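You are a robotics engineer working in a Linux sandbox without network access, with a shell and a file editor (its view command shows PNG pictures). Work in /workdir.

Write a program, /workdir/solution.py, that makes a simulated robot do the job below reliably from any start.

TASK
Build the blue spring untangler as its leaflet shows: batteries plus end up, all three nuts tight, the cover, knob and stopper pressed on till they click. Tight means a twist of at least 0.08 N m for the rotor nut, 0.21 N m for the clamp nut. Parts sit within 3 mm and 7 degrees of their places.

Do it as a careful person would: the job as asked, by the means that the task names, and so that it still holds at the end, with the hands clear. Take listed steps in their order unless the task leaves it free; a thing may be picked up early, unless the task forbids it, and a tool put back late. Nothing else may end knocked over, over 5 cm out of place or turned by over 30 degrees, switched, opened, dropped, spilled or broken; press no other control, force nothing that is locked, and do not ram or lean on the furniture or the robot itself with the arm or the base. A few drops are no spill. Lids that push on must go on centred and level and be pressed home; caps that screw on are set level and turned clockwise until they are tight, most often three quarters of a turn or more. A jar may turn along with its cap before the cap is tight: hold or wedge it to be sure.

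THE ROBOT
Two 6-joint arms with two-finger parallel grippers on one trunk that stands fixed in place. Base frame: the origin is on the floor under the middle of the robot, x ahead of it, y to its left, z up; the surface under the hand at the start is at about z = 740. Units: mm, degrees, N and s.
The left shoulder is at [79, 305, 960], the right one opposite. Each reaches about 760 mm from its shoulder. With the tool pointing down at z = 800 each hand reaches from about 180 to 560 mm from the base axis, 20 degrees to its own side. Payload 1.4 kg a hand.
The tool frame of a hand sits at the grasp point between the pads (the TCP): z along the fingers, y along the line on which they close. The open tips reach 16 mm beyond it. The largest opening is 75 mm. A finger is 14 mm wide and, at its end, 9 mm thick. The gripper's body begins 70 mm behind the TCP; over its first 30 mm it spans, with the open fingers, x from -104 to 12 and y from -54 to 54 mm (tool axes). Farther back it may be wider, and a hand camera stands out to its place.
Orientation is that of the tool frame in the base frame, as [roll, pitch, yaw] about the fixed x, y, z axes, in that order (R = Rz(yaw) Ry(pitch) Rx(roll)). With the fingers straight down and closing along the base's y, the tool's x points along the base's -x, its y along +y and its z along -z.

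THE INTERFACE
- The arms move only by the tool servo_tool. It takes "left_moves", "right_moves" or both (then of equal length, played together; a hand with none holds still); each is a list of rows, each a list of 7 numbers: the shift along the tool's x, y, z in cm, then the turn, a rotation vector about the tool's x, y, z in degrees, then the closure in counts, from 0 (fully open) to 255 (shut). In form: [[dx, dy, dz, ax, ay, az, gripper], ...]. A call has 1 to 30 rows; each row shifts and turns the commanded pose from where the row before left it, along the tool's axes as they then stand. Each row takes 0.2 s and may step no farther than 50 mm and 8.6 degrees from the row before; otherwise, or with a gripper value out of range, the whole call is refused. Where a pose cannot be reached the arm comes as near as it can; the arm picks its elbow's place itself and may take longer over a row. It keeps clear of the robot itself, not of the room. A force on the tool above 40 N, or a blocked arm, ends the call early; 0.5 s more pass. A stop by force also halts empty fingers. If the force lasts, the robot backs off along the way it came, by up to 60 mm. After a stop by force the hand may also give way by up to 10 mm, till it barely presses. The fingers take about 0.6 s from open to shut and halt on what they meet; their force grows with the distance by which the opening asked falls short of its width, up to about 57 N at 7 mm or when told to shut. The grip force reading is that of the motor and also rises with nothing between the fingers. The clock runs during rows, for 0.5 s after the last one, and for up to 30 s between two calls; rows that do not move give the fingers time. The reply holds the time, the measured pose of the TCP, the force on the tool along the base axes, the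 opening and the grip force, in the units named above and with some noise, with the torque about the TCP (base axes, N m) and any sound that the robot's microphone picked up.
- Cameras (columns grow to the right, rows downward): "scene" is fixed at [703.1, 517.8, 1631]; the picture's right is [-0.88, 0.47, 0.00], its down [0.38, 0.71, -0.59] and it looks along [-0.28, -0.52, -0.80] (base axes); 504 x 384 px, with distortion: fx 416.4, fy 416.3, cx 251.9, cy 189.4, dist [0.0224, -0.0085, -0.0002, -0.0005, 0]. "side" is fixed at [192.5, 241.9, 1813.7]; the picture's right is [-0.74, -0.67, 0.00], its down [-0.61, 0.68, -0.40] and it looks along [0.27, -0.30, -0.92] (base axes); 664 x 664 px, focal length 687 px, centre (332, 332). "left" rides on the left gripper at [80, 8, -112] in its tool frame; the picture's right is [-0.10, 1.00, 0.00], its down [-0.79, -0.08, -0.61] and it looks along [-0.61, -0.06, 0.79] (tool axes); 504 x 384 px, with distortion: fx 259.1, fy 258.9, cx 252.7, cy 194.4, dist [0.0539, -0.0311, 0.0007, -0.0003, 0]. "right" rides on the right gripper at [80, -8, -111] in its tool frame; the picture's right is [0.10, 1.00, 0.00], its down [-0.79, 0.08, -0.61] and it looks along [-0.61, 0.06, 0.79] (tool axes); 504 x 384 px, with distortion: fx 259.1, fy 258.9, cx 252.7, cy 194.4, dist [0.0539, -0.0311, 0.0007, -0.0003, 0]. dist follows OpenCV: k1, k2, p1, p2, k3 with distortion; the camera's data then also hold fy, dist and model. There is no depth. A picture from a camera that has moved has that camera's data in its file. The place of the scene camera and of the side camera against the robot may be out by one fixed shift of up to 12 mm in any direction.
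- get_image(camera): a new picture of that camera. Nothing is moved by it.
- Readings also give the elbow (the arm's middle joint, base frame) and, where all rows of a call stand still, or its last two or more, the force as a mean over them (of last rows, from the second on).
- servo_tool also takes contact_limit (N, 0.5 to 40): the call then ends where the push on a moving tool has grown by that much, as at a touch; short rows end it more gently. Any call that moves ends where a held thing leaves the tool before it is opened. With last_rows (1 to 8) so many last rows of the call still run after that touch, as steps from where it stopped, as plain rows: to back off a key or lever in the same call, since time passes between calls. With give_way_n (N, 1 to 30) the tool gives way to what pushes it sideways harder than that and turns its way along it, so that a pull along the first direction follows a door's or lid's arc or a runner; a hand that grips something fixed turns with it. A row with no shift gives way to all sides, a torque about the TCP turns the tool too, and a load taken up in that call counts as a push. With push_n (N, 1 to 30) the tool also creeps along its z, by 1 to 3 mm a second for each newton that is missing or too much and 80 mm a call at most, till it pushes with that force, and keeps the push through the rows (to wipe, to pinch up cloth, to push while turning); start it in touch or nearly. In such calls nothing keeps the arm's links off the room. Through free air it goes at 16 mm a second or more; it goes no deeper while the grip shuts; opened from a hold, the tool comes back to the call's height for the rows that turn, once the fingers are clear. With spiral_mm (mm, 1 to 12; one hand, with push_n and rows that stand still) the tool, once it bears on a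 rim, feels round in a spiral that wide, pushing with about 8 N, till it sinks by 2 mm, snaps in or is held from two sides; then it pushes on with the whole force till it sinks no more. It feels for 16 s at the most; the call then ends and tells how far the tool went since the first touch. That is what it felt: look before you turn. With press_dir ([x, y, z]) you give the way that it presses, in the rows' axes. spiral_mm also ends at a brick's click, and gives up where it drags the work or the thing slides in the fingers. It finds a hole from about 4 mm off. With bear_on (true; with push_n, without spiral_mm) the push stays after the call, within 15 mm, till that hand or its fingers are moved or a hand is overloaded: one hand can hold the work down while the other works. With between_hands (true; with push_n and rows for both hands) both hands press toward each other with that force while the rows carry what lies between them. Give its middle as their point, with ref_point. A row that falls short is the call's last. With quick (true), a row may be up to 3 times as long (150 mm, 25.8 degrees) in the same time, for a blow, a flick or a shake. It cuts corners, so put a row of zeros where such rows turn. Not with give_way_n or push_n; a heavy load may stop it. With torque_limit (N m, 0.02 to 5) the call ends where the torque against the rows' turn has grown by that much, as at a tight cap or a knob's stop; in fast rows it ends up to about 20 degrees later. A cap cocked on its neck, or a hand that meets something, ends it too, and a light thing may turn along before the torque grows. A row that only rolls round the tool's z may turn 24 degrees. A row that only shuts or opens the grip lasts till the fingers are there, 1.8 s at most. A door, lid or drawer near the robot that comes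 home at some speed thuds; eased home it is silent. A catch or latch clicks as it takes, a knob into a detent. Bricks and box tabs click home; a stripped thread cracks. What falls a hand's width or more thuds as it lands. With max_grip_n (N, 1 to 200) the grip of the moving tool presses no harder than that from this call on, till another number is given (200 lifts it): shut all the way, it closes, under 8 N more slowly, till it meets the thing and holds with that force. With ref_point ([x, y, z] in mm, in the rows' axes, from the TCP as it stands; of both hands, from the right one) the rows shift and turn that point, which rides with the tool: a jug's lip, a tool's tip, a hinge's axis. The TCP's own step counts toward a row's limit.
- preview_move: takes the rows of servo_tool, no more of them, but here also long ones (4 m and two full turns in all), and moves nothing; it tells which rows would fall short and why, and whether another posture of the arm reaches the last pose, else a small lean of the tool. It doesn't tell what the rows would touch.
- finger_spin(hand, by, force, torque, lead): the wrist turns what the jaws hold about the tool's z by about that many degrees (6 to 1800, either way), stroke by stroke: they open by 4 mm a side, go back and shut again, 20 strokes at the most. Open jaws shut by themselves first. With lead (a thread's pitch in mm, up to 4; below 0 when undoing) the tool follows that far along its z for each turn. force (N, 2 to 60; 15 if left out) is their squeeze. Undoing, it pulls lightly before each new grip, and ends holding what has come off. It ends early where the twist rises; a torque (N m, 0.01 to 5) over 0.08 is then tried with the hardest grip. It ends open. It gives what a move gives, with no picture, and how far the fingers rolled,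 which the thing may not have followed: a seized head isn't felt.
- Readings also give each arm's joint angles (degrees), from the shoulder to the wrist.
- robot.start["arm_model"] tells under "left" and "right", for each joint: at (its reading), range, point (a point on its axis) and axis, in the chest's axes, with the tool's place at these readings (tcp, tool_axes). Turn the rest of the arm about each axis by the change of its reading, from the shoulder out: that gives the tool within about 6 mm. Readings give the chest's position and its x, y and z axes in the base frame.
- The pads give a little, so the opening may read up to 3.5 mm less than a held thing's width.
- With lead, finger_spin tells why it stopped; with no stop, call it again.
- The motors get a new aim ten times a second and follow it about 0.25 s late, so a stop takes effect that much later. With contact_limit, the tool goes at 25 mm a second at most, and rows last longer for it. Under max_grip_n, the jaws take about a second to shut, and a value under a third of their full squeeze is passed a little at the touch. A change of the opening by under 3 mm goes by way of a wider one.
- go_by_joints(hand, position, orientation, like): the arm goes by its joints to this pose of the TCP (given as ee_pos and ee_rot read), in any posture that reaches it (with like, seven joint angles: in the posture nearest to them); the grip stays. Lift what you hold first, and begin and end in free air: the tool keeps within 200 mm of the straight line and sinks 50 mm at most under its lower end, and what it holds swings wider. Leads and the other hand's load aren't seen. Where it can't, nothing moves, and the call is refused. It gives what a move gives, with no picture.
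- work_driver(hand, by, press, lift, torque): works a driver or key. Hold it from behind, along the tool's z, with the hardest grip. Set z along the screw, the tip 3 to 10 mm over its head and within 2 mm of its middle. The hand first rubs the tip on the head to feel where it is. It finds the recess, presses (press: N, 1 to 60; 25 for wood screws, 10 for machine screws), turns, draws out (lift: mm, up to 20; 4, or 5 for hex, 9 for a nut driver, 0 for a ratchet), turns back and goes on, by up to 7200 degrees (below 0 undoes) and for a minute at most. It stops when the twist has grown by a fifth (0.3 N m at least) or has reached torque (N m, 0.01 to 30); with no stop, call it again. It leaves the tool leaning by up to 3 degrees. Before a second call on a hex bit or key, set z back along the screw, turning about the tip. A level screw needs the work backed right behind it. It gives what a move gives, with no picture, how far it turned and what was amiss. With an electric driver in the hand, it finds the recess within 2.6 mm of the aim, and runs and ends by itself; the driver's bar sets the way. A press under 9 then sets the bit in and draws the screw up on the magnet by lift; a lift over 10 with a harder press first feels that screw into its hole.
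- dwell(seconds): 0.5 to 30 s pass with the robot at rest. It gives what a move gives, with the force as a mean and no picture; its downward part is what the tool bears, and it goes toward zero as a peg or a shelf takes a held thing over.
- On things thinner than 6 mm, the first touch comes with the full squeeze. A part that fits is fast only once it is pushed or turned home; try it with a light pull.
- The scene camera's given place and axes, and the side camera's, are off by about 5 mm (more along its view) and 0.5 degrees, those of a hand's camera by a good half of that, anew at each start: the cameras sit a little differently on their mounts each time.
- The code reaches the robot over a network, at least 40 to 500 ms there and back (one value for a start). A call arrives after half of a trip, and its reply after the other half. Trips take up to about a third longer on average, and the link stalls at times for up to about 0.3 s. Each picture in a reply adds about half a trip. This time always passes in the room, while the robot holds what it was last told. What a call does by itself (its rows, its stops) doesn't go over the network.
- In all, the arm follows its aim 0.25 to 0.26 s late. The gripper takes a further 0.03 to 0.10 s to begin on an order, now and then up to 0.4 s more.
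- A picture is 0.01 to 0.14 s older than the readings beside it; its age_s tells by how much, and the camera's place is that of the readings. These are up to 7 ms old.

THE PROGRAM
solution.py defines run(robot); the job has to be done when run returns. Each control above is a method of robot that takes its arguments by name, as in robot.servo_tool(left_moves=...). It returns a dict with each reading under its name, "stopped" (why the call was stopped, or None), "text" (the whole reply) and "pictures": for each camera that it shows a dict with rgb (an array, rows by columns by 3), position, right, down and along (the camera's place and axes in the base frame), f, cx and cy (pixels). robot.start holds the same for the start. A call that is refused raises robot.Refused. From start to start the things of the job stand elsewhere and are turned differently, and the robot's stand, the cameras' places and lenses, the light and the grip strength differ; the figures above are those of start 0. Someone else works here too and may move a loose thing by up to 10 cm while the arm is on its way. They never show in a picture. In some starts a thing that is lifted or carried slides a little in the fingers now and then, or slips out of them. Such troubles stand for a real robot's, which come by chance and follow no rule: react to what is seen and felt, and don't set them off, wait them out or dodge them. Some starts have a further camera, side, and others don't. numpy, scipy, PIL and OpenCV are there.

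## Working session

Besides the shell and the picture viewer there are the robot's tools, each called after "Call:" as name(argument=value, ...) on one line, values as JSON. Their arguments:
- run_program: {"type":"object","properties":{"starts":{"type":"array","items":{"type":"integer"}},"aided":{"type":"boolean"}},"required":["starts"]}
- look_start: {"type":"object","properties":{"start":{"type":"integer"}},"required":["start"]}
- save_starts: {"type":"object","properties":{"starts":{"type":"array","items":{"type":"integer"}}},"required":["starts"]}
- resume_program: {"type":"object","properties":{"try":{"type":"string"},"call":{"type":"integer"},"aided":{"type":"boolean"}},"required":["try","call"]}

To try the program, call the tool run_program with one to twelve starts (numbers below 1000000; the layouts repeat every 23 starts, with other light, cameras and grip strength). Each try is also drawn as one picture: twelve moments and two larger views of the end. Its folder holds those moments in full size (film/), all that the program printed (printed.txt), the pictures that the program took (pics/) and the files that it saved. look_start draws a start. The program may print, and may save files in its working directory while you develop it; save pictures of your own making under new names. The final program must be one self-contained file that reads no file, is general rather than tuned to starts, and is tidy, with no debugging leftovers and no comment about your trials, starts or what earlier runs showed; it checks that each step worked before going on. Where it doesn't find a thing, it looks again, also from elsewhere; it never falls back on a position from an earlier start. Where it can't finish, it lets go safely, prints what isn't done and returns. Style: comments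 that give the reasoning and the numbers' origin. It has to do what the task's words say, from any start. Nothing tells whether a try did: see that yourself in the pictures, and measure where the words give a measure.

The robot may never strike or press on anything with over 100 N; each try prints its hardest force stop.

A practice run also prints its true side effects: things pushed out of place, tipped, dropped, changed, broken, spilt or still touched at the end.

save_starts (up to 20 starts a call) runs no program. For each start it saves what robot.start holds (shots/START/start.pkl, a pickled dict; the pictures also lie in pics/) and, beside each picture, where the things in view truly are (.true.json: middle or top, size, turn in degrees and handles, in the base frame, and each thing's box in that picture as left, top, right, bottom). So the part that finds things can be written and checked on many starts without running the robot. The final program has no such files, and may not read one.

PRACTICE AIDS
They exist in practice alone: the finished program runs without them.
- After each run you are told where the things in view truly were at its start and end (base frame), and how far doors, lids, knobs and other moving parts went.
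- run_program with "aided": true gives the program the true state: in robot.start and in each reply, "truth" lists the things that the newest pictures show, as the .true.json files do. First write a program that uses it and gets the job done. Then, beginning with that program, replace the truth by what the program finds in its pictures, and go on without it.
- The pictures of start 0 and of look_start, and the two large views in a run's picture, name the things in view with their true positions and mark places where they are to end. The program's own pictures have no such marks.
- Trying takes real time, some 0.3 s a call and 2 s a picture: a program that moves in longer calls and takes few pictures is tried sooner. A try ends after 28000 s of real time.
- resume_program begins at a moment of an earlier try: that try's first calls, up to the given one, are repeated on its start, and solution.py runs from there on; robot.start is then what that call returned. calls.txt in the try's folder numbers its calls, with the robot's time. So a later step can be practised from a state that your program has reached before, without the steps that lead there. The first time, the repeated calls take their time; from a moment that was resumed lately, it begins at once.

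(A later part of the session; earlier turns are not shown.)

```bash
cd /workdir && cat src/6_workshop.py
```

```text
# ---------------------------------------------------------------- looking and getting about

MARGIN = 30.0  # kept in free air, where an arm trails its aim and sags by up to a centimetre


def union(meshes):
    return sum(meshes[1:], meshes[0])


class Workshop(Bench):
    """The bench with the two arms: pictures that correct the belief, and ways through the air.

    focus is the part that the belief follows; holder is the arm that has it, if any.
    """

    LEVEL = pose([[0, 0, 1], [1, 0, 0], [0, 1, 0]], 0)  # a hand's camera hangs upside down

    def __init__(self, robot):
        belief = Belief('base', 'part', *[(hand, what) for hand in ('left', 'right') for what in ('offsets', 'mount', 'play')])
        super().__init__(belief, [Arm(robot, belief, hand) for hand in ('left', 'right')])
        self.robot, self.focus, self.holder, self.offset = robot, None, None, np.eye(4)
        self.surveyed = self.base_seen = False

    def other(self, arm):
        return self.arms[arm is self.arms[0]]

    def attend(self, part, mm, degrees):
        """Follow a part that rests somewhere, known this well along and about the base's axes."""
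        middle = shift(*part.middle())
        self.focus, self.holder, self.offset = part, None, inv(middle) @ part.T
        turns = part.kind.fold or lean(part.T) % 170 > 10
        self.belief.reset('part', middle, spread(mm, degrees * np.array([1, 1, 1 if turns else 0.01])))

    def anchor(self, q=None):
        return (self.holder.tool(q) if self.holder else self.belief['base']) @ self.belief['part'] @ self.offset

    def placed(self):
        """The pose of the part in focus in the base's frame, brought up to date."""
        self.focus.T = inv(self.belief.base()) @ self.anchor().T
        return self.focus.T

    def built(self):
        return union([BASE] + [part.kind.mesh.at(part.T) for part in self.parts if part.fitted and part is not self.focus])

    def loose(self, *without):
        if self.focus:
            self.placed()
        return [part.kind.mesh.at(self.world(part.T)) for part in self.parts
                if part not in without and (not part.fitted or part is self.focus)]

    def observe(self, view, mesh, anchor, others, least=0.5):
        """Fit a mesh, whose pose anchor() estimates, among the other meshes; learn from the fit if it is good."""
        def predict():
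            return view.arm.camera(view.q).inv() @ anchor()

        expected, scene = predict().T, Scene(union(others).at(inv(view.arm.camera(view.q).T)))
        doubt = self.belief.doubt(predict()) + spread(0.25, 0.15)
        corners = mesh.V[::1 + len(mesh.V) // 12]
        moved = [view.pixel(move(expected @ twist(x), corners)) for x in np.vstack([np.zeros(6), np.linalg.cholesky(doubt).T])]
        pixels = np.median(norm(norm(np.array(moved[1:]) - moved[0]).T))
        starts = [expected]
        if pixels > 4:
            reach = int(min(3 * pixels, 80))
            starts += [best_shift(view, mesh, Rz(roll) @ expected, reach, scene) for roll in ((-4, 0, 4) if pixels > 12 else (0,))]
        sigmas = (4, 3, 2, 1.5, 1, 0.7) if pixels > 4 else (3, 2, 1.2, 0.7) if pixels > 1.8 else (2, 1.4, 1, 0.7)
        step = 3.0 if len(mesh.V) > 600 else 2.0
        fit = max((Fit(view, mesh, expected, doubt, scene, start, sigmas, step) for start in starts), key=lambda fit: fit.proof)
        fit.good = fit.share >= least and fit.count >= 20
        if fit.good:
            self.belief.learn(predict, fit, doubt)
            view.T = view.arm.camera(view.q).T
        return fit

    def see_base(self, view):
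        """Where the base does not fit, it may have slid; that is believed only if it then fits much better."""
        def observe(least):
            return self.observe(view, self.built(), lambda: self.belief['base'], others, least)

        before, others = self.belief.base(), self.loose() + [arm.mesh() for arm in self.arms]
        fit = observe(0.45 if self.surveyed else 0.5)
        if self.surveyed and not fit.good and fit.count > 200:
            known = self.belief.P.copy()
            self.belief.blur('base', spread((6, 6, 0), (0, 0, 3)))
            fit = observe(max(fit.share + 0.12, 0.5))
            self.belief.P = self.belief.P if fit.good else known
        if self.surveyed:
            self.rebase(before)
        return fit

    def see_focus(self, view):
        others = self.loose(self.focus) + [self.built().at(self.belief.base())] + [arm.mesh() for arm in self.arms]
        fit = self.observe(view, self.focus.kind.mesh, self.anchor, others, 0.65)
        self.placed()
        return fit

    def see_fingers(self, view):
        arm = view.arm
        return self.observe(view, fingers(arm.width), arm.tool, [PALM.at(arm.tool().T)])

    def look(self, arm):
        """A picture of the part in focus; whether that was where it should be, or had only slid in the fingers."""
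        view = arm.view()
        self.base_seen = self.see_base(view).good
        fit = self.see_focus(view)
        if self.holder and fit.count >= 20 and fit.proof < 0.6:
            self.belief.blur('part', spread((4, 0.2, 4), (0.5, 6, 0.5)))
            fit = self.see_focus(view)
        return fit.good

    def cargo(self, arm, q):
        """Points of the arm at the reading q, with what it holds."""
        if arm is not self.holder:
            return arm.points(q)
        return np.vstack([arm.points(q), move(self.anchor(q).T, self.focus.kind.points[::4])])

    def clearance(self, arm, *postures):
        """A function of the arm's reading: its distance from the room, and from the other arm in those postures.

        The other arm counts 35 mm larger, since the robot keeps a distance of its own. While a part is missing,
        it might stand anywhere.
        """
        floor = TABLE + max((kind.height for kind in self.missing()), default=0)
        room = cKDTree(self.obstacles(self.focus if self.holder else None))
        mates = [cKDTree(self.cargo(self.other(arm), q)) for q in postures]

        def gap(q):
            P = self.cargo(arm, q)
            return min([P[:, 2].min() - floor, room.query(P, distance_upper_bound=70)[0].min()]
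                       + [mate.query(P, distance_upper_bound=105)[0].min() - 35 for mate in mates])

        return gap

    def way_up(self, arm, q, margin=MARGIN):
        """Readings from q straight up until the hand is that far from all things, or as far as the arm reaches."""
        gap, T, way = self.clearance(arm), arm.tool(q).T, [q]
        for higher in arm.joints(np.array([up(z) @ T for z in range(10, 200, 10)])):
            if gap(way[-1]) >= margin or np.isinf(strain(higher)):
                break
            way.append(higher)
        return way

    def route(self, arm, start, goal, margin):
        """Postures through which to go, as low as keeps the margin, and the share of the margin that they keep.

        Where an end has less room than that, the way need only gain room as it leaves it.
        """
        def raised(q, level):
            while forward(arm.side, q)[2, 3] < level and q[1] > -40:
                q = np.minimum(q + [0, -2, 0, 2, 0, 0], np.maximum(HIGHEST - 5, q))
            return q

        gap, ends, best = self.clearance(arm, self.other(arm).q), np.array([start, goal]), (-np.inf, [])
        at_ends = np.array([np.clip(gap(q), 3, margin) * 0.9 for q in ends])
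        tucked = [np.array([q[0], -5, 105, 55, q[4] / 2, q[5]]) for q in ends]
        for middle in ([], tucked):
            for level in (0, 830, 880, 930, 980, 1040):
                via = [raised(start, level), *middle, raised(goal, level)]
                corners, kept = [start] + via + [goal], 1
                for a, b in zip(corners, corners[1:]):
                    for q in np.linspace(a, b, 2 + int((np.abs(b - a) / [1.5, 1.5, 2.5, 4, 4, 8]).max()))[1:-1]:
                        if kept > best[0]:
                            kept = min(kept, gap(q) / min(margin, *(at_ends + 2 * np.abs(q - ends).max(1))))
                if kept > best[0]:
                    best = kept, [q for before, q in zip(corners, via) if min(norm(q - before), norm(q - goal)) > 0.1]
                if best[0] >= 1:
                    return best
        return best

    def travel(self, arm, goal, then=None, margin=MARGIN, within=None):
        """Go to the reading goal, first straight up out of any tight place, and with a pause at each corner.

        The other arm makes room if it is in the way, there or at the reading then.
        """
        if not np.isfinite(goal).all():
            raise Setback('out of reach')
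        mate, out = self.other(arm), self.way_up(arm, arm.q, margin)
        near = cKDTree(mate.points())
        crowded = min(near.query(self.cargo(arm, q))[0].min() for q in (goal, goal if then is None else then)) < 60
        kept, via = (0, []) if crowded else self.route(arm, out[-1], goal, margin)
        if kept < 0.9 and mate is not self.holder and np.abs(mate.q - self.parking(mate)).max() > 5:
            self.park(mate)
            kept, via = self.route(arm, out[-1], goal, margin)
        if kept < 0.6:
            raise Setback('no free way')
        way = arm.shaken([q + arm.sag for q in out], [0] + [1.4] * len(out))[1:]
        way += [q for corner in out[1:][-1:] + via for q in (corner, corner)]
        pace = 0.75 if arm is self.holder else 1.0
        if within:
            arm.settle(goal, within, way, pace)
        else:
            arm.send(way + [goal, goal], pace)

    def come_over(self, arm, T, height=RISE):
        """Go to at least this height over the tool pose T, and higher until there is room all round; returns how high."""
        if not np.isfinite(arm.joints(up(height) @ T)).all():
            raise Setback('out of reach')
        way = self.way_up(arm, arm.joints(up(height) @ T))
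        self.travel(arm, way[-1], arm.joints(T), within=4)
        return height + 10 * (len(way) - 1)

    def withdraw(self, arm):
        """Straight up, until there is room all round."""
        way = arm.line(up(RISE) @ arm.tool().T, 6)
        way = list(way) + self.way_up(arm, way[-1])[1:]
        arm.settle(way[-1], 5, arm.shaken(way, [1.4] * (len(way) - 1)))

    @staticmethod
    def parking(arm):
        return np.array([45 * arm.side, -10, 100, 60, 0, 0])

    def park(self, arm):
        out, goal = self.way_up(arm, arm.q), self.parking(arm)
        via = self.route(arm, out[-1], goal, MARGIN)[1]
        arm.send(arm.shaken(out, [1.4] * len(out))[1:] + [q for corner in out[-1:] + via for q in (corner, corner)] + [goal])

    def vantage(self, arm, points, elevations, distances, unlike=(), postures=(), margin=MARGIN, worst=np.inf):
        """The cost and the reading of the best place from which to see the points (world).

        It should look along none of the directions unlike, and keep clear of the other arm in those postures.
        The points are put 22 degrees off the camera's axis, in the middle of what the fingers leave free.
        """
        target = points.mean(0)
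        azimuth, elevation, distance, roll = (x.ravel() for x in np.meshgrid(
            bearing(target - shoulder(arm.side)) + np.arange(-120, 121, 15), elevations, distances, (-45, -20, 0, 20, 45)))
        sight = Rz(azimuth) @ Ry(elevation)
        cameras = sight @ self.LEVEL @ Rz(roll) @ Rx(-22)
        cameras[:, :3, 3] = target - distance[:, None] * sight[:, :3, 0]
        q = arm.joints(cameras @ inv(arm.lens))
        cost = strain(q) + (distance / 120) ** 2 + np.abs(elevation - elevations[0]) / 15
        cost += np.nan_to_num(np.abs(q - arm.q)).sum(1) / 200
        for direction in unlike:
            cost += 5 * (sight[:, :3, 0] @ unit(direction)) ** 4
        gap, best = self.clearance(arm, *postures), (worst, None)
        things = union([self.built().at(self.belief.base())] + self.loose(self.focus) + [self.other(arm).mesh(x) for x in postures[:1]])
        for k in np.argsort(cost)[:250]:
            if cost[k] >= best[0]:
                break
            room = gap(q[k])
            if room >= margin:
                P = move(inv(cameras[k]), points)
                hidden = np.mean((1 - Scene(things.at(inv(cameras[k]))).cast(P)[1]) * P[:, 2] > 3)
                total = cost[k] + 8 * hidden + max(1 - (room - margin) / 15, 0)
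                best = (total, q[k]) if total < best[0] else best
        return best

    def spot_base(self, picture):
        """The base's pose from a fixed camera, or None: the largest patches of its blue, then the shape's edges."""
        view, fits = View(picture), []
        hue, saturation, _ = cv2.split(cv2.cvtColor(view.rgb, cv2.COLOR_RGB2HSV))
        blue = cv2.morphologyEx(((hue > 95) & (hue < 112) & (saturation > 70)).astype(np.uint8), cv2.MORPH_OPEN, np.ones((5, 5)))
        _, _, stats, centres = cv2.connectedComponentsWithStats(blue)
        mesh = self.built()
        for k in 1 + np.argsort(-stats[1:, 4])[:2]:
            for yaw in (0, -10, 10, -20, 20, -30, 30):
                middle = view.on_plane(centres[k], TABLE + 30)[0]
                T = inv(view.T) @ shift(*middle[:2], TABLE) @ Rz(yaw) @ shift(33, -28, 0)
                fits.append(Fit(view, mesh, T, spread((30, 30, 5), (0.5, 0.5, 8)), None,
                                best_shift(view, mesh, T, 12), (2, 1.2, 1, 0.7), 2.0))
        fit = max(fits, key=lambda fit: fit.proof, default=None)
        if fit and fit.share > 0.52:
            T = view.T @ fit.T
            return shift(*T[:2, 3], TABLE) @ Rz(bearing(T[:, 0]))
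        return None

    def find_base(self):
        """To within 15 mm, which is how well the fixed cameras' places are known; if need be with the arms drawn back."""
        pictures = self.robot.start['pictures']
        T = self.spot_base(pictures['scene'])
        for arm in self.arms if T is None else ():
            arm.send([np.array([arm.q[0], -10, 100, 60, 0, 0]), self.parking(arm)])
        for camera in ('scene', 'side'):
            if T is None and camera in pictures:
                T = self.spot_base(self.robot.get_image(camera=camera)['pictures'][camera])
        if T is None:
            raise Hopeless('the base is not to be seen')
        self.belief.reset('base', T, spread((15, 15, 0), (0, 0, 2)))

    def calibrate(self, arm, prepare):
        """Pictures of the base from several sides, and of the fingers at several openings, tell the arm's errors.

        Until the first of them the hand may be 40 mm off, so it keeps well away.
        """
        points, sights, good = move(self.belief.base(), BASE.points(40)), [], []
        for opening, elevations in zip((75, 20, 48, 75, 30, 75, 60), ((55,), (35,), (60,), (40,)) * 2):
            margin = MARGIN if good else 65
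            arm.opening = opening
            q = self.vantage(arm, points, elevations + (45,), (270, 330, 400), sights, margin=margin)[1]
            self.travel(arm, q, margin=margin)
            view = arm.view()
            self.see_fingers(view)
            good += [prepare(view)] if self.see_base(view).good else []
            sights.append(points.mean(0) - view.T[:3, 3])
            if len(good) == 4:
                return good[1:]
        raise Setback(f'the {arm.hand} camera does not make out the base')
```

```bash
cd /workdir && cat src/7_finding.py; cat dev/hooks.py dev/screw1.py dev/cfg.py dev/run1.py lg.sh sh.py build.sh
```

```text
# ---------------------------------------------------------------- finding the parts

def ramp(x, none, full):
    return np.clip((x - none) / (full - none), 0, 1)


def colours(rgb, grey, table):
    """How well each pixel fits each of the kit's colours, from 0 to 1; the masks show grey fingers and the table.

    Logarithms of red and blue over green don't change with the light. Hues and least strengths are those
    measured on the parts; wood has hue -45 and strength 0.3. Where the table shines it is as grey as a part,
    so a grey part must also stand out from the table round it.
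    """
    def split(picture):
        log = np.log(picture + np.float32(10))
        return log[..., ::2] - log[..., 1:2], log.mean(2)

    bare = np.where(table[..., None], rgb, np.median(rgb[table], 0).astype(np.uint8))[::4, ::4]
    tint, light = split(cv2.GaussianBlur(rgb.astype(np.float32), (0, 0), 0.7))
    usual_tint, usual_light = split(cv2.resize(cv2.medianBlur(bare.copy(), 37), rgb.shape[1::-1]))
    light, odd, tint = light - usual_light, norm(tint - usual_tint), tint - np.median(tint[grey], 0)
    hue, strength = np.degrees(np.arctan2(tint[..., 1], tint[..., 0])), norm(tint)
    paint = {name: ramp(np.abs(wrap(hue - middle)), 1.6 * wide, wide) * ramp(strength, 0.6 * least, least)
             for name, middle, wide, least in (('red', -6, 17, 0.6), ('green', -142, 25, 0.4), ('yellow', -74, 13, 0.7),
                                               ('purple', 63, 25, 0.35), ('wood', -48, 25, 0.18))}
    steel = ramp(strength, 0.3, 0.2) * ramp(tint[..., 0] - tint[..., 1], 0.3, 0.15) * ramp(np.hypot(light / 0.35, odd / 0.17), 0.5, 1)
    return dict(paint, steel=steel, dark=steel * ramp(light, 0.3, 0), light=steel * ramp(light, -0.2, 0.2))


def headings(kind, rest, step):
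    """The turns about the vertical that give a part in this rest another look."""
    if lean(rest) % 170 > 10:
        return range(0, 180 if kind is PEG else 360, step)
    return range(0, 360 // kind.fold, step) if kind.fold % 6 else [0]


class Finder(Workshop):
    """Finds parts by their colour and outline in one picture, and proves them by their edges in several.

    A part seen clearly scores over 0.7 and one in poor light over 0.55; shadows, sheen and parts taken for
    other parts mostly stay under 0.55. So a middling score counts only once no better has turned up.
    """

    GRID = np.dstack(np.meshgrid(np.arange(*AREA[:2], 2.0), np.arange(*AREA[2:], 2.0), [15.0]))
    SURE, LIKELY, WORTH_A_LOOK = 0.66, 0.53, 0.42

    def grid(self):
        return move(self.room, self.GRID)

    def prepare(self, view):
        """Give a picture what the finder needs: the camera's place in the base's frame, and the colours."""
        view.place, to_camera = inv(self.belief.base()) @ view.T, inv(view.T)
        view.hidden = view.outline(union([arm.mesh() for arm in self.arms] + [SLAB]).at(to_camera), 4)
        grey = view.outline(fingers(view.arm.width).at(to_camera @ view.arm.tool().T)) > 0
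        P = move(inv(view.place), self.grid())
        view.grid = view.pixel(P)
        view.near = (P[..., 2] > 50) & (norm(P) < 520) & view.free(view.grid.reshape(-1, 2)).reshape(P.shape[:2])
        table = np.zeros_like(view.hidden)
        table[tuple(view.grid[view.near].astype(int).T[::-1])] = 1
        table = cv2.dilate(table, np.ones((5, 5))) > view.outline(union([BASE, LEAFLET.at(self.leaflet)]).at(inv(view.place)))
        view.paint = colours(view.rgb, grey, table | (table.sum() < 100))
        return view

    def stage(self, views):
        """Note in each picture what is known to stand in it, and mark the pixels where that might pass for a part.

        The base's blue and the tray pass for none (0), the plate only for light ones (1), the rest for any (2).
        """
        meshes = [BASE, FURNITURE.at(self.room), LEAFLET.at(self.leaflet)] + [part.kind.mesh.at(part.T) for part in self.parts]
        marks = [2 * (BASE.tone < 1), 2 * (FURNITURE.V[FURNITURE.F, 0].max(1) > TRAY[1]), 2]
        marks += [2 - (part.kind is PLATE) for part in self.parts]
        scenery, marks = union(meshes), np.concatenate([np.full(len(mesh.F), mark) for mesh, mark in zip(meshes, marks)])
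        for view in views:
            seen = scenery.at(inv(view.place))
            view.scene, view.marks = Scene(seen), 2 * view.hidden + view.outline(seen, 2, marks)

    @staticmethod
    def unexplained(view, kind):
        """The paint of this kind's colour, where nothing that is known accounts for it."""
        return np.float32(np.where(view.marks > (kind.colour not in ('light', 'steel')), 0.15, view.paint[kind.colour]))

    def find_leaflet(self, views):
        """Its foot is where wood gives way to paper; it stands within 25 mm and 5 degrees of its usual place."""
        poses = np.array([LEAFLET_PLACE @ shift(x, 0, 0) @ Rz(yaw) for x in range(-26, 27, 2) for yaw in np.arange(-5, 5.1, 0.5)])
        foot, score = np.arange(-180, 181, 8.0)[:, None] * [0, 1, 0, 0] + [0, 0, 0, 1], np.zeros(len(poses))
        for view in views:
            before, on = (view.pixel(np.einsum('nij,kj->nki', inv(view.place) @ poses, foot + offset)[..., :3])
                          for offset in ([-3, 0, 0, 0], [1.2, 0, 3, 0]))
            free = view.free(on.reshape(-1, 2)).reshape(len(poses), -1).all(0)
            score += ((sample(view.paint['wood'], before) * sample(view.paint['light'], on))[:, free]).sum(1)
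        self.leaflet = poses[np.argmax(score)]

    def patches(self, view, kind):
        """Unexplained patches of the kind's colour and about its size: how promising each is, and its cell of the grid."""
        flat, size = sample(self.unexplained(view, kind), view.grid), (kind.radius + kind.height / 2) / 6
        blob = (cv2.GaussianBlur(flat, (0, 0), size) - cv2.GaussianBlur(flat, (0, 0), 2.2 * size)) * view.near
        peaks = np.argwhere((blob > 0.12) & (blob == cv2.dilate(blob, np.ones((int(3 * size) | 1,) * 2))))
        far = norm(self.GRID[tuple(peaks.T)] - move(inv(self.room), view.place[:3, 3]))
        return sorted(zip(blob[tuple(peaks.T)] - far / 1500, map(tuple, peaks)))[-4:]

    @staticmethod
    def match(view, paint, kind, rest, pixel, floor):
        """How well the outline of a part that lies so fits the paint near this pixel, and its pose where it does best."""
        def lying(pixel):
            ray = view.rays(pixel)[0] @ view.place[:3, :3].T
            at = view.place[:3, 3] + ray * (floor + move(rest, kind.middle)[2] - view.place[2, 3]) / min(ray[2], -0.1)
            return shift(*at[:2], floor) @ rest

        mask = view.outline(kind.mesh.at(inv(view.place) @ lying(pixel)), values=2 - kind.painted(rest))
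        u, v, w, h = cv2.boundingRect(mask)
        if min(w, h) < 3 or not (mask == 1).any():
            return 0, rest
        mask, reach = np.pad(mask[v:v + h, u:u + w], 3), 4 + max(w, h) // 3
        inside, ring = mask == 1, cv2.dilate(mask, np.ones((7, 7))) * (mask == 0) > 0
        window = cv2.getRectSubPix(paint, (w + 6 + 2 * reach, h + 6 + 2 * reach), (u + (w - 1) / 2, v + (h - 1) / 2))
        score = cv2.matchTemplate(window, np.float32(inside / inside.sum() - 0.8 * ring / ring.sum()), cv2.TM_CCORR)
        _, best, _, offset = cv2.minMaxLoc(score)
        return best, lying(pixel + offset - reach)

    @staticmethod
    def showing(view, part):
        """The share of the part's painted faces that is in sight, and how much of that has the right colour."""
        kind, T = part.kind, inv(view.place) @ part.T
        P = move(T, kind.middle + (kind.points[::1 + len(kind.points) // 80] - kind.middle) * 0.85)
        if P[:, 2].min() < 30 or norm(P[0]) > 520:
            return 0, 0
        face, far = Scene(kind.mesh.at(T)).cast(P)
        painted = (face >= 0) & kind.painted(part.T)[face]
        clear = painted & view.free(view.pixel(P)) & (view.scene.cast(P)[1] > far - 0.01)
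        return (clear.sum() / painted.sum(), sample(view.paint[kind.colour], view.pixel(P[clear])[None]).mean()) if clear.any() else (0, 0)

    def verify(self, kind, T, views, reach=0):
        """Move a part to where its edges fit all these views best; with reach (px), from farther off.

        Returns the evidence, which grows with the edges found and so tells like poses apart, the score, and the part.
        """
        belief, middle, seen = Belief('part', 'camera'), shift(*move(T, kind.middle)), []
        belief.reset('part', middle, spread((5, 5, 4 if len(views) > 1 else 1), (0.7, 0.7, 8)))

        def predict():
            return belief['camera'].inv() @ belief['part'] @ (inv(middle) @ T)

        for view in views:
            belief.reset('camera', view.place, spread(1.5, 0.35))
            expected, doubt = predict().T, belief.doubt(predict())
            start = best_shift(view, kind.mesh, expected, reach, view.scene) if reach else None
            fit = Fit(view, kind.mesh, expected, doubt, view.scene, start, step=2.0)
            seen.append((fit.proof * min(self.showing(view, Part(kind, view.place @ fit.T))[1] + 0.4, 1), fit.count))
            if fit.share > 0.5:
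                belief.learn(predict, fit, doubt)
        score, count = np.array(seen).T
        # standing is by far the likeliest way to lie
        return ((score - 0.45 - 0.06 * (lean(T) > 10) - 0.06 * (lean(T) > 150)) @ count, score @ count ** 0.5 / (np.sum(count ** 0.5) + 1),
                Part(kind, belief.value['part'] @ inv(middle) @ T))

    def prove(self, kind, view, cell, views):
        """The score and the pose of a part of this kind at this cell of a view, by it and the three nearest other views."""
        def best(trials, count):
            return sorted(trials, key=lambda trial: -trial[0])[:count]

        paint, P = self.unexplained(view, kind), move(inv(view.place) @ self.room, self.GRID[cell])
        floor = max(move(view.place, P * min(view.scene.cast(P[None])[1][0], 2))[2], 0)
        matches = [max((self.match(view, paint, kind, Rz(yaw) @ rest, view.grid[cell], floor) for yaw in headings(kind, rest, 30)),
                       key=lambda match: match[0]) for rest in kind.rests]
        least = max(0.25, max(score for score, _ in matches) - 0.2)
        trials = [self.verify(kind, T, [view], 6) for score, T in matches if score > least and floor < HOUSING + 30]
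        trials = [trial for trial in best(trials, 2) if trial[1] > 0.35]
        if not trials:
            return 0, None
        for _, _, part in list(trials):
            middle = shift(*part.middle())
            trials += [self.verify(kind, middle @ Rz(yaw) @ inv(middle) @ part.T, [view])
                       for yaw in headings(kind, part.T, 18 if lean(part.T) % 170 < 10 else 180)[1:]]
        part = best(trials, 1)[0][2]
        others = [other for other in sorted(views, key=lambda other: norm(other.place[:3, 3] - part.middle()))
                  if other is not view and self.showing(other, part)[0] > 0.7][:3]
        return best([self.verify(kind, part.T, [view] + others, 5) for _, _, part in best(trials, 4)], 1)[0][1:]

    def ground(self, part):
        """Set the part down exactly on what is under it, if it rests nearly so; whether it could be there at all."""
        kind, P = part.kind, np.vstack([self.HULL, move(self.room, self.STORES)] + [other.points() for other in self.parts if other is not part])
        P = P[norm(P[:, :2] - part.middle()[:2]) < 70]
        rest = max(kind.rests, key=lambda rest: rest[2, :3] @ part.T[2, :3])
        turn = part.T[:3, :3] @ rest[:3, :3].T
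        if lean(turn) < 4:
            level = shift(*part.middle()[:2], 0) @ Rz(bearing(turn[:, 0])) @ rest
            low, under = part.points()[:, 2].min(), cKDTree(part.points()[:, :2]).query(P[:, :2])[0] < 1.5
            floors = np.r_[0, P[under & (P[:, 2] < low + 5), 2]]
            part.T = up(floors.max()) @ level if floors.max() > low - 6 else part.T
        inner = move(part.T, kind.middle + (kind.points - kind.middle) * 0.7)
        apart = all(norm(other.middle() - part.middle()) > min(kind.radius, 12) for other in self.parts if other is not part)
        return apart and (not len(P) or np.mean(cKDTree(P).query(inner)[0] < 2) < 0.15)

    def find(self, fresh, views):
        """Add the missing parts that the fresh views show; returns the doubtful ones.

        The plate comes first, since others may stand on it, and then the most promising.
        """
        self.stage(views)
        patches = [(*patch, kind, view) for view in fresh for kind in self.missing() for patch in self.patches(view, kind)]
        doubtful = []
        for _, cell, kind, view in sorted(patches, key=lambda patch: -patch[0] - (patch[2] is PLATE)):
            if kind in self.missing() and view.marks[tuple(view.grid[cell].astype(int)[::-1])] < 2:
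                score, part = self.prove(kind, view, cell, views)
                if score > self.SURE and self.ground(part):
                    self.parts.append(part)
                    self.stage(views)
                elif score > self.WORTH_A_LOOK:
                    doubtful.append((score, part))
        for part in self.parts:
            if not part.fitted:
                self.ground(part)
        return doubtful

    def visit(self, points, elevations, distances, views):
        """A picture of these points (base's frame), from a side that the views don't show, by the arm better placed."""
        points, best = move(self.belief.base(), points), (np.inf, None, None)
        sights = [points.mean(0) - view.T[:3, 3] for view in views]
        for arm in sorted(self.arms, key=lambda arm: norm(points.mean(0) - shoulder(arm.side))):
            cost, q = self.vantage(arm, points, elevations, distances, [x for x in sights if norm(x) < 380], worst=best[0])
            best = best if q is None else (cost, q, arm)
        _, q, arm = best
        if arm is None:
            raise Setback('there is no place to look from')
        arm.opening = 75
        self.travel(arm, q)
        view = arm.view()
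        self.see_base(view)
        return self.prepare(view)

    def accept(self, doubtful, least):
        for score, part in sorted(doubtful, key=lambda trial: -trial[0]):
            if score > least and part.kind in self.missing() and self.ground(part):
                self.parts.append(part)

    def search(self, views, near=None):
        """Look about until no part is missing: closely at doubtful things, else where one is likeliest to be yet.

        That is where little has been seen, and near the place where one went missing.
        """
        cells, fresh, doubtful, looked = self.grid()[2::5, 2::5].reshape(-1, 3), views, [], []
        hope = 1.0 * (cKDTree(move(inv(self.belief.base()), self.obstacles(parts=[]))).query(cells)[0] > 14) * (cells[:, 0] < 205)
        hope[(cells[:, 0] > self.leaflet[0, 3]) & (np.abs(cells[:, 1] - self.leaflet[1, 3]) < 200)] = 0
        if near is not None:
            hope = 0.02 * hope + np.exp(-(norm(cells[:, :2] - near[:2]) / 90) ** 2)
< truncated lines 248-258 >
...score, part = max(((score, part) for score, part in doubtful if part.kind in self.missing() and self.ground(part)
                               and sum(norm(part.middle() - point) < 20 for point in looked) < 2),
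                              key=lambda trial: trial[0], default=(0, None))
            if part and (score > self.LIKELY or turn % 3 == 2):
                points, distances = part.points()[::12], (180, 230, 290)
            else:
                heap = cv2.GaussianBlur(hope.reshape(self.GRID[2::5, 2::5].shape[:2]), (0, 0), 4, borderType=cv2.BORDER_CONSTANT)
                close = norm(cells - cells[np.argmax(heap)]) < 75
                points = cells[close][np.argsort(-hope[close])[:60:2]]
                distances, hope = (250, 310, 370), hope * np.where(close, 0.6, 1)
            looked.append(points.mean(0))
            try:
                fresh = [self.visit(points, (60, 45, 75), distances, views)]
            except Setback:
                fresh = []
            views = views + fresh
        raise Hopeless('not to be found: ' + ', '.join(kind.name for kind in self.missing()))

    def inspect(self, part):
        """Find a loose part anew in close pictures from two sides, and any that these show to have left their places."""
        views = []
        for elevations in ((55, 40), (35, 50)):
            views.append(self.visit(part.points()[::12], elevations, (170, 220, 280, 340), views))
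        self.stage(views)
        for other in list(self.parts):
            colour = [share for sight, share in (self.showing(view, other) for view in views) if sight > 0.8]
            if other is part or not other.fitted and colour and max(colour) < 0.15:
                self.parts.remove(other)
        self.stage(views)
        again = self.verify(part.kind, part.T, views, 6)[1:]
        self.accept([trial for trial in self.find(views, views) + [again] if norm(trial[1].middle() - part.middle()) < 12],
                    self.LIKELY)
        if self.missing():
            self.search(views, part.middle())
        return min((other for other in self.parts if other.kind is part.kind and not other.fitted),
                   key=lambda other: norm(other.middle() - part.middle()))

    def survey(self):
        self.find_base()
        views = [view for arm in self.arms for view in self.calibrate(arm, self.prepare)]
        self.find_leaflet(views)
        self.search(views)
        self.surveyed = True


# ================================================================ development only
import pickle, time, os, traceback, sys
np.set_printoptions(precision=1, suppress=True, linewidth=200)
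LOG = open('log.txt', 'a', buffering=1)
STATE = dict(calls=0, pics=0, job=None, t=0, depth=0, truth={})
def log(*a): print(f"{STATE['calls']:4d} {STATE['t']:5.0f}s" + ' ' * STATE['depth'], *a, file=LOG)
_init = Setback.__init__
def setback_init(self, *a): _init(self, *a); log('SETBACK', *a)
Setback.__init__ = setback_init
def six(x): return np.r_[x[:3], np.degrees(x[3:])]
def where(T): return f"{T[:3, 3]} lean {lean(T):.1f} yaw {bearing(T[:, 0]):.1f}"
class Spy:
    def __init__(s, robot): s.r, s.start, s.Refused = robot, robot.start, robot.Refused
    def __getattr__(s, name):
        def call(**k):
            try: r = getattr(s.r, name)(**k)
            except s.r.Refused as e:
                log('REFUSED', name, e); raise
            STATE['calls'] += 1; STATE['t'] = r.get('time_s', STATE['t']); STATE['pics'] += name == 'get_image'
            if name == 'get_image': STATE['seen'] = r.get('truth')
            keys = set(k for k in r)
            extra = [l for l in r['text'].split('\n') if l.split(':')[0] not in keys and l.strip() and name != 'get_image']
            if extra or r.get('stopped'): log('  text:', r.get('stopped'), extra)
            if STATE['t'] > STATE.get('limit', 1e9): raise TimeoutError('time limit')
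            for k2 in r:
                if k2 not in s.start and 'mean' not in k2 and 'stops so far' not in k2 and k2 not in ('truth', 'taken') and 'allow' not in k2: log('  key:', k2, r[k2])
            return r
        return call
def overlay(view, mesh, T, others, name, k=3):
    uv = view.pixel(move(T, mesh.V)); lo = np.clip(uv.min(0) - 25, 0, view.size - 30).astype(int); hi = np.clip(uv.max(0) + 25, lo + 30, view.size).astype(int)
    k = int(np.clip(520 // (hi - lo).max(), 1, 5))
    im = cv2.resize((255 * (view.rgb[lo[1]:hi[1], lo[0]:hi[0]] / 255.) ** .7).astype('uint8'), None, fx=k, fy=k, interpolation=cv2.INTER_CUBIC)[..., ::-1].copy()
    e = Edges(view, mesh, T, others, 2.5)
    for (u, v), o in zip(view.pixel(move(T, e.P)) - lo, e.sign == 0): cv2.circle(im, (int(((u + .5) * k - .5) * 16), int(((v + .5) * k - .5) * 16)), 11, (0, 255, 0) if o else (0, 0, 255), -1, cv2.LINE_AA, 4)
    os.makedirs('fits', exist_ok=True); cv2.imwrite(f'fits/{name}.jpg', im[::-1, ::-1], [cv2.IMWRITE_JPEG_QUALITY, 92])
_observe = Workshop.observe
def observe(self, view, mesh, anchor, others, *a, **k):
    before = (view.arm.camera(view.q).inv() @ anchor()); sd = six(np.sqrt(np.diag(self.belief.doubt(before)))); scene = Scene(union(others).at(inv(view.arm.camera(view.q).T)))
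    fit = _observe(self, view, mesh, anchor, others, *a, **k)
    name = 'base' if len(mesh.V) > 600 else 'fingers' if mesh.tone[0] < 0 else 'part'
    if fit.count:
        log(f"  {view.arm.hand[0]} {name} {'ok ' if fit.good else 'BAD'} sh {fit.share:.2f} pr {fit.proof:.2f} n {fit.count} d {norm(fit.T[:3, 3]):.0f} dx {six(untwist(inv(before.T) @ fit.T))} sd {sd}" + (f" -> {where(self.placed())}" + told(self, self.focus) if name == 'part' else ''))
        if name == 'part' or not fit.good or STATE['pics'] < 10: overlay(view, mesh, fit.T, scene, f"{STATE['calls']:04d}_{name}")
    if name != 'fingers':
        with open('views.pkl', 'ab') as f: pickle.dump((STATE['calls'], STATE['pics'], view.arm.hand, name, fit.good, inv(self.belief.base()) @ view.T, self.focus and (self.focus.kind.name, self.focus.T, bool(self.holder)), view.arm.width, view.q), f)
    return fit
Workshop.observe = observe
def traced(cls, name, after=None):
    f = getattr(cls, name)
    def g(self, *a, **k):
        d = [x.kind.name if hasattr(x, 'kind') else x.hand if isinstance(x, Arm) else round(float(x), 1) if np.isscalar(x) and not isinstance(x, str) else '' for x in a]
        if not after: log(name, *d)
        STATE['depth'] += 1
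        try: r = f(self, *a, **k)
        finally: STATE['depth'] -= 1
        if after: log(name, *d, after(self, r, *a))
        return r
    setattr(cls, name, g)
def carry_text(c):
    if c is None: return 'NONE'
    T = c.start @ c.G; U = c.end @ c.G; f = lambda T: f"{bearing(-T[:3, 0]):.0f}/{math.degrees(math.asin(-T[2, 0])):.0f}"
    return f"{c.arm.hand} cost {c.cost:.0f} {f(T)}>{f(U)} open {c.opening:.0f}/{c.release:.0f} tcp {c.G[:3, 3]}"
for n in ('inspect', 'take', 'insert', 'align', 'press', 'let_go', 'watch', 'calibrate', 'screw', 'survey', 'recover', 'set_down', 'check', 'search', 'do', 'seated', 'shift_aside', 'put_away', 'make_room'):
    if hasattr(Job, n): traced(Job, n)
traced(Job, 'plan', lambda s, r, *a: f"{r[0].kind.name} {carry_text(r[1])} final {r[2]} cpu {time.process_time():.0f}")
for n in ('bear',): traced(Job, n, lambda s, r, *a: f"{where(s.placed())} w {s.holder.width} F {s.holder.reply[s.holder.hand + '_wrist_force']}")
traced(Job, 'travel', lambda s, r, arm, q, *a: f"{q} miss {arm.miss(q):.1f}")
traced(Job, 'park', lambda *a: '')
traced(Arm, 'grip', lambda s, r, *a: f"w {s.width} force {s.reply[s.hand + '_grasp_force']}")
_settle = Arm.settle
def settle(self, q, *a, **k):
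    c = STATE['calls']; _settle(self, q, *a, **k); log(f"  settle calls {STATE['calls'] - c} miss {self.miss(q):.1f} sag {np.round(self.sag * 10)}")
Arm.settle = settle
KN = {'battery cell': CELL, 'beater peg': PEG, 'spacer ring': SPACER, 'beater rotor': ROTOR, 'untangler drum': DRUM, 'outlet chute': SLIDE, 'spring cup': BIN, 'drum plate': PLATE, 'feed hopper': HOPPER, 'battery cover': COVER, 'speed knob': DIAL, 'rotor nut': ROTOR_NUT, 'clamp nut': CLAMP_NUT}
KINDS_BY_NAME = {k.name: k for k in (*KN.values(), STOPPER)}
def true_pose(t):
    k = KN[t['name']]; R = Rz(t['yaw'] + (0 if k is CLAMP_NUT else 90))
    if t['tilt'] > 10: return shift(*t['centre'][:2], 740) @ R @ k.rests[1]
    return shift(*t['centre'][:2], t['foot_top_z'][0]) @ R
def true_base(B): return shift(535.4 if B[0, 3] < 560 else 585.4, round((B[1, 3] - 54.5) / 50) * 50 + 54.5, 740)
def told(job, part):
    seen = [t for t in STATE.get('seen') or [] if KN.get(t['name']) is part.kind]
    if not seen: return ''
    TB = inv(true_base(job.belief.base())); t = min(seen, key=lambda t: norm(move(TB, t['centre']) - part.middle()))
    return f" | err {part.middle() - move(TB, t['centre'])} true tilt {t['tilt']} yaw {wrap(t['yaw'] + 90):.0f}"
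_prepare = Finder.prepare
def prepare(self, v):
    with open('survey.pkl', 'ab') as f: pickle.dump((STATE['pics'], v.arm.hand, inv(self.belief.base()) @ v.T, v.arm.tool().T, v.T, self.belief.base()), f)
    return _prepare(self, v)
Finder.prepare = prepare
_prove = Finder.prove
def prove(self, *a):
    score, part = _prove(self, *a)
    if score > .42: log(f'  prove {part.kind.name} {score:.2f} {where(part.T)}' + told(self, part))
    return score, part
Finder.prove = prove
def felt(self, arm, seat):
    r, h = arm.reply, arm.hand; lag = backward(arm.side, arm.aim) - arm.q; x = untwist(arm.aim @ inv(forward(arm.side, arm.q)))
    log(f"  felt w {arm.width} grip {r[h + '_grasp_force']} F {r[h + '_wrist_force']} tq {r[h + '_ft_torque']} {[r[k] for k in r if 'mean' in k and h in k]} lag {np.round(lag * 100)} turn {math.degrees(x[5]):.2f} z {self.height(seat):.1f}")
Job.felt = felt
class Saver(pickle.Pickler):
    def persistent_id(s, o):
        if isinstance(o, Spy): return 'robot'
        if isinstance(o, Kind): return o.name
        if isinstance(o, type) and o.__name__ in globals() and globals()[o.__name__] is o and o.__module__ == Job.__module__: return 'class ' + o.__name__
def save(job, tag):
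    with open(f"state_{STATE['calls']:04d}_{tag}.pkl", 'wb') as f: Saver(f).dump((job, STATE['calls']))
def load(path, robot):
    class Loader(pickle.Unpickler):
        def persistent_load(s, p): return robot if p == 'robot' else globals()[p[6:]] if p.startswith('class ') else KINDS_BY_NAME[p]
    job, STATE['calls'] = Loader(open(path, 'rb')).load(); return job

def screw(self, step):
    arm, G, opening, first, last = self.wrench(step)
    part, seat = step.part, self.seat(step)
    log('wrench', arm.hand, first, last, opening, G[:3, 3], round(math.degrees(math.asin(G[2, 0]))))
    turns = np.linspace(first, last, (first - last) // 5 + 1)
    def spot(): return self.world(shift(*self.placed()[:3, 3]))
    def way(t=turns): return arm.joints(spot() @ Rz(t) @ G)
    self.attend(part, (0.7, 0.7, 2), np.array([1, 1, 15]))
    arm.opening, arm.sag = opening, np.zeros(6)
    self.come_over(arm, spot() @ Rz(first) @ G)
    if not self.look_twice(arm): raise self.lose('nut gone')
    arm.glide(spot() @ Rz(first) @ G, 1.5, upright=0.9)
    low, heights = 0, []
    for stroke in range(26):
        arm.grip(0, 10)
        push = arm.sag + arm.straining([0, 0, -1.5], self.anchor().T[:3, 3])
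        w = way(); lead = np.abs(arm.STICK) * np.tanh(np.diff(w, axis=0) / 0.1)
        rows = list(w[1:] + push + lead * 0.8)
        half = len(rows) // 2
        for piece in (rows[:half], rows[half:]):
            arm.send(piece + [piece[-1]] * 2); self.felt(arm, seat)
        arm.grip(opening)
        self.attend(part, (0.5, 0.5, 1), np.array([1, 1, 25]))
        self.belief.blur('base', spread((0.5, 0.5, 0), (0, 0, 0.4)))
        back = way()[::-1]
        arm.settle(back[-1], 2, arm.shaken(back, [1.4] * (len(back) - 1)), upright=0.9)
        self.look_twice(arm)
        log('  room', where(self.room))
        heights.append(self.height(seat))
        if arm.miss(way()[0], 0.9) > 1.8: arm.glide(spot() @ Rz(first) @ G, 1.5, upright=0.9)
        if len(heights) > 5 and heights[-1] < 3 and np.mean(heights[-6:-3]) - np.mean(heights[-3:]) < 0.25: break
    arm.grip(0, 200); self.felt(arm, seat)
    t = first - np.arange(1, 17) * 0.6
    w = way(t); push = arm.sag + arm.straining([0, 0, -1.5], self.anchor().T[:3, 3]); t0 = None
    for q in w:
        arm.send([q + push] * 3); self.felt(arm, seat)
        tq = arm.reply[arm.hand + '_ft_torque'][2]; t0 = tq if t0 is None else t0
        if arm.heard and 'crack' in arm.heard or abs(tq - t0) > STATE['ramp']: break
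    arm.send([arm.q]); arm.grip(opening)
    self.attend(part, (0.5, 0.5, 1), np.array([1, 1, 25]))
    self.belief.blur('base', spread((1, 1, 0), (0, 0, 1)))
    self.withdraw(arm)
    return arm
Job.screw = screw

LIMIT, FAILS = 1500, 3
def WHICH(start): return range(4, 11) if start in (46, 48, 57, 53, 62, 64) else (10, 12, 13, 14, 15, 16, 9, 11)

def run(robot):
    robot = Spy(robot); job = Job(robot); STATE['limit'] = LIMIT; fails = []
    start = int(os.getcwd().split('start')[-1].split('_')[0]); STATE['ramp'] = 1.2 if start % 2 else 0.45
    do, recover = job.do, job.recover
    def do2(step):
        k = job.steps.index(step)
        if k not in WHICH(start): return
        del job.do, job.recover; save(job, step.kind.name.replace(' ', '_')); job.do, job.recover = do2, recover2
        log('STEP', k, step.kind.name, f'cpu {time.process_time():.0f}'); do(step)
    def recover2():
        fails.append(1)
        if len(fails) > FAILS: raise Hopeless('too many')
        recover()
    job.do, job.recover = do2, recover2
    try: job.build(); job.clear_hands(); print('ALL DONE')
    except Exception as e:
        log(traceback.format_exc()[-900:]); print(repr(e))
    del job.do, job.recover; save(job, 'end')
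    import resource
    print('cpu', round(time.process_time()), STATE['calls'], STATE['pics'], 'MB', resource.getrusage(0).ru_maxrss // 1024)
#!/bin/sh
# lg.sh run from to [extra grep -v]
awk -v a=$2 -v b=$3 '$1+0>=a && $1+0<=b || $1+0==0' runs/$1/log.txt | grep -v "base ok\|fingers ok\|stops so far\|~~~\|^    \|${4:-zzzz}" | sed -e 's/sd \[[^]]*\]//' -e 's/  */ /g' | cut -c1-190
import sys,cv2,glob,numpy as np
fs=[f for a in sys.argv[2:] for f in sorted(glob.glob(a))];n=int(sys.argv[1]);ims=[cv2.imread(f) for f in fs]
S=min(1560//n,max(max(i.shape[:2]) for i in ims))
ims=[cv2.resize(i,None,fx=S/max(i.shape[:2]),fy=S/max(i.shape[:2]),interpolation=cv2.INTER_AREA) if max(i.shape[:2])>S else i for i in ims]
for f,i in zip(fs,ims): cv2.putText(i,f.split('/')[-1][:-4],(2,12),0,.45,(255,255,0))
h=max(i.shape[0] for i in ims);w=max(i.shape[1] for i in ims)
ims=[cv2.copyMakeBorder(i,0,h-i.shape[0],0,w-i.shape[1],0) for i in ims];ims+=[ims[0]*0]*(-len(ims)%n)
cv2.imwrite('/workdir/v/a.png',np.vstack([np.hstack(ims[i:i+n]) for i in range(0,len(ims),n)]))
#!/bin/sh
# ./build.sh [dev files...]
cd /workdir; cat src/*.py "$@" > solution.py; python3 -c "import ast;ast.parse(open('solution.py').read())"
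```

```bash
cd /workdir && sed -n 244,262p src/7_finding.py; ls runs/014_start56 runs/014_start56/fits | head -40; grep -n "STEP\|SETBACK" runs/014_start{49,50,52,55,56,57}/log.txt | cut -c1-170
```

```text
        hope = 1.0 * (cKDTree(move(inv(self.belief.base()), self.obstacles(parts=[]))).query(cells)[0] > 14) * (cells[:, 0] < 205)
        hope[(cells[:, 0] > self.leaflet[0, 3]) & (np.abs(cells[:, 1] - self.leaflet[1, 3]) < 200)] = 0
        if near is not None:
            hope = 0.02 * hope + np.exp(-(norm(cells[:, :2] - near[:2]) / 90) ** 2)
        for turn in range(36):
            doubtful += self.find(fresh, views)
            self.accept(doubtful, max(self.SURE - 0.013 * turn, self.LIKELY))
            if not self.missing():
                return
            for view in fresh:
                P = move(inv(view.place), cells)
                seen = view.near[2::5, 2::5].ravel().copy()
                seen[seen] = view.scene.cast(P[seen])[1] > 0.98
                hope *= 1 - 0.85 * seen * ramp(norm(P), 520, 330)
            score, part = max(((score, part) for score, part in doubtful if part.kind in self.missing() and self.ground(part)
                               and sum(norm(part.middle() - point) < 20 for point in looked) < 2),
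                              key=lambda trial: trial[0], default=(0, None))
            if part and (score > self.LIKELY or turn % 3 == 2):
                points, distances = part.points()[::12], (180, 230, 290)
runs/014_start56:
calls.txt
film
film.png
fits
log.txt
pics
printed.txt
solution.py
state_0025_cup.pkl
state_0178_drum.pkl
state_0236_chute.pkl
state_0343_plate.pkl
state_0379_clamp_nut.pkl
state_0423_end.pkl
survey.pkl
views.pkl

runs/014_start56/fits:
0003_base.jpg
0003_fingers.jpg
0005_base.jpg
0005_fingers.jpg
0007_base.jpg
0007_fingers.jpg
0009_base.jpg
0009_fingers.jpg
0013_base.jpg
0013_fingers.jpg
0015_base.jpg
0015_fingers.jpg
0017_base.jpg
0017_fingers.jpg
0019_base.jpg
0019_fingers.jpg
0021_base.jpg
0033_part.jpg
0035_part.jpg
0037_part.jpg
0040_part.jpg
runs/014_start49/log.txt:60:  30   110s STEP 9 cup cpu 49
runs/014_start49/log.txt:121:  80   286s   SETBACK the cup does not go in
runs/014_start49/log.txt:202: 146   490s   SETBACK the cup does not go in
runs/014_start49/log.txt:275: 201   638s STEP 10 drum cpu 119
runs/014_start49/log.txt:290: 209   671s   SETBACK the drum is not where it was
runs/014_start49/log.txt:365: 259   799s STEP 11 chute cpu 160
runs/014_start49/log.txt:397: 288   880s   SETBACK the left arm does not get where it is sent
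runs/014_start49/log.txt:404:    log('STEP', k, step.kind.name, f'cpu {time.process_time():.0f}'); do(step)
runs/014_start50/log.txt:67:  32   114s STEP 9 cup cpu 47
runs/014_start50/log.txt:85:  44   150s    SETBACK the cup is not where it was
runs/014_start50/log.txt:139:  82   254s    SETBACK the cup is not where it was
runs/014_start50/log.txt:173: 111   327s    SETBACK the cup is not to be made out in the hand
runs/014_start50/log.txt:205: 131   393s    SETBACK the cup is not where it was
runs/014_start50/log.txt:212:    log('STEP', k, step.kind.name, f'cpu {time.process_time():.0f}'); do(step)
runs/014_start52/log.txt:65:  32   118s STEP 9 cup cpu 51
runs/014_start52/log.txt:124:  79   259s   SETBACK the cup does not go in
runs/014_start52/log.txt:202: 146   446s   SETBACK the cup does not go in
runs/014_start52/log.txt:278: 208   613s   SETBACK the cup does not go in
runs/014_start52/log.txt:339: 255   724s   SETBACK the cup is not to be seen in its place
runs/014_start52/log.txt:346:    log('STEP', k, step.kind.name, f'cpu {time.process_time():.0f}'); do(step)
runs/014_start55/log.txt:60:  29    97s STEP 9 cup cpu 52
runs/014_start55/log.txt:121:  76   246s   SETBACK the cup does not go in
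runs/014_start55/log.txt:198: 135   419s   SETBACK the cup does not go in
runs/014_start55/log.txt:273: 194   588s   SETBACK the cup does not go in
runs/014_start55/log.txt:348: 254   763s   SETBACK the cup does not go in
runs/014_start55/log.txt:355:    log('STEP', k, step.kind.name, f'cpu {time.process_time():.0f}'); do(step)
runs/014_start56/log.txt:58:  25    94s STEP 9 cup cpu 46
runs/014_start56/log.txt:111:  61   222s   SETBACK the cup is not where it was
runs/014_start56/log.txt:154:  92   304s    SETBACK the cup is not to be made out in the hand
runs/014_start56/log.txt:206: 126   413s    SETBACK the cup is not to be made out in the hand
runs/014_start56/log.txt:290: 178   554s STEP 10 drum cpu 158
runs/014_start56/log.txt:375: 236   708s STEP 11 chute cpu 189
runs/014_start56/log.txt:502: 343   973s STEP 12 plate cpu 213
runs/014_start56/log.txt:562: 379  1055s STEP 13 clamp nut cpu 227
runs/014_start56/log.txt:624: 423  1171s  SETBACK the right arm was stopped: it would meet the robot
runs/014_start56/log.txt:631:    log('STEP', k, step.kind.name, f'cpu {time.process_time():.0f}'); do(step)
runs/014_start57/log.txt:60:  29    99s STEP 4 spacer cpu 43
runs/014_start57/log.txt:118:  68   201s STEP 5 rotor cpu 58
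runs/014_start57/log.txt:164: 116   318s   SETBACK the left arm does not get where it is sent
runs/014_start57/log.txt:237: 162   438s STEP 6 rotor nut cpu 105
runs/014_start57/log.txt:306: 208   552s  SETBACK nut gone
runs/014_start57/log.txt:348: 245   730s    SETBACK the right arm does not get where it is sent
runs/014_start57/log.txt:401: 283   891s    SETBACK the rotor nut is not where it was
runs/014_start57/log.txt:408:    log('STEP', k, step.kind.name, f'cpu {time.process_time():.0f}'); do(step)
```

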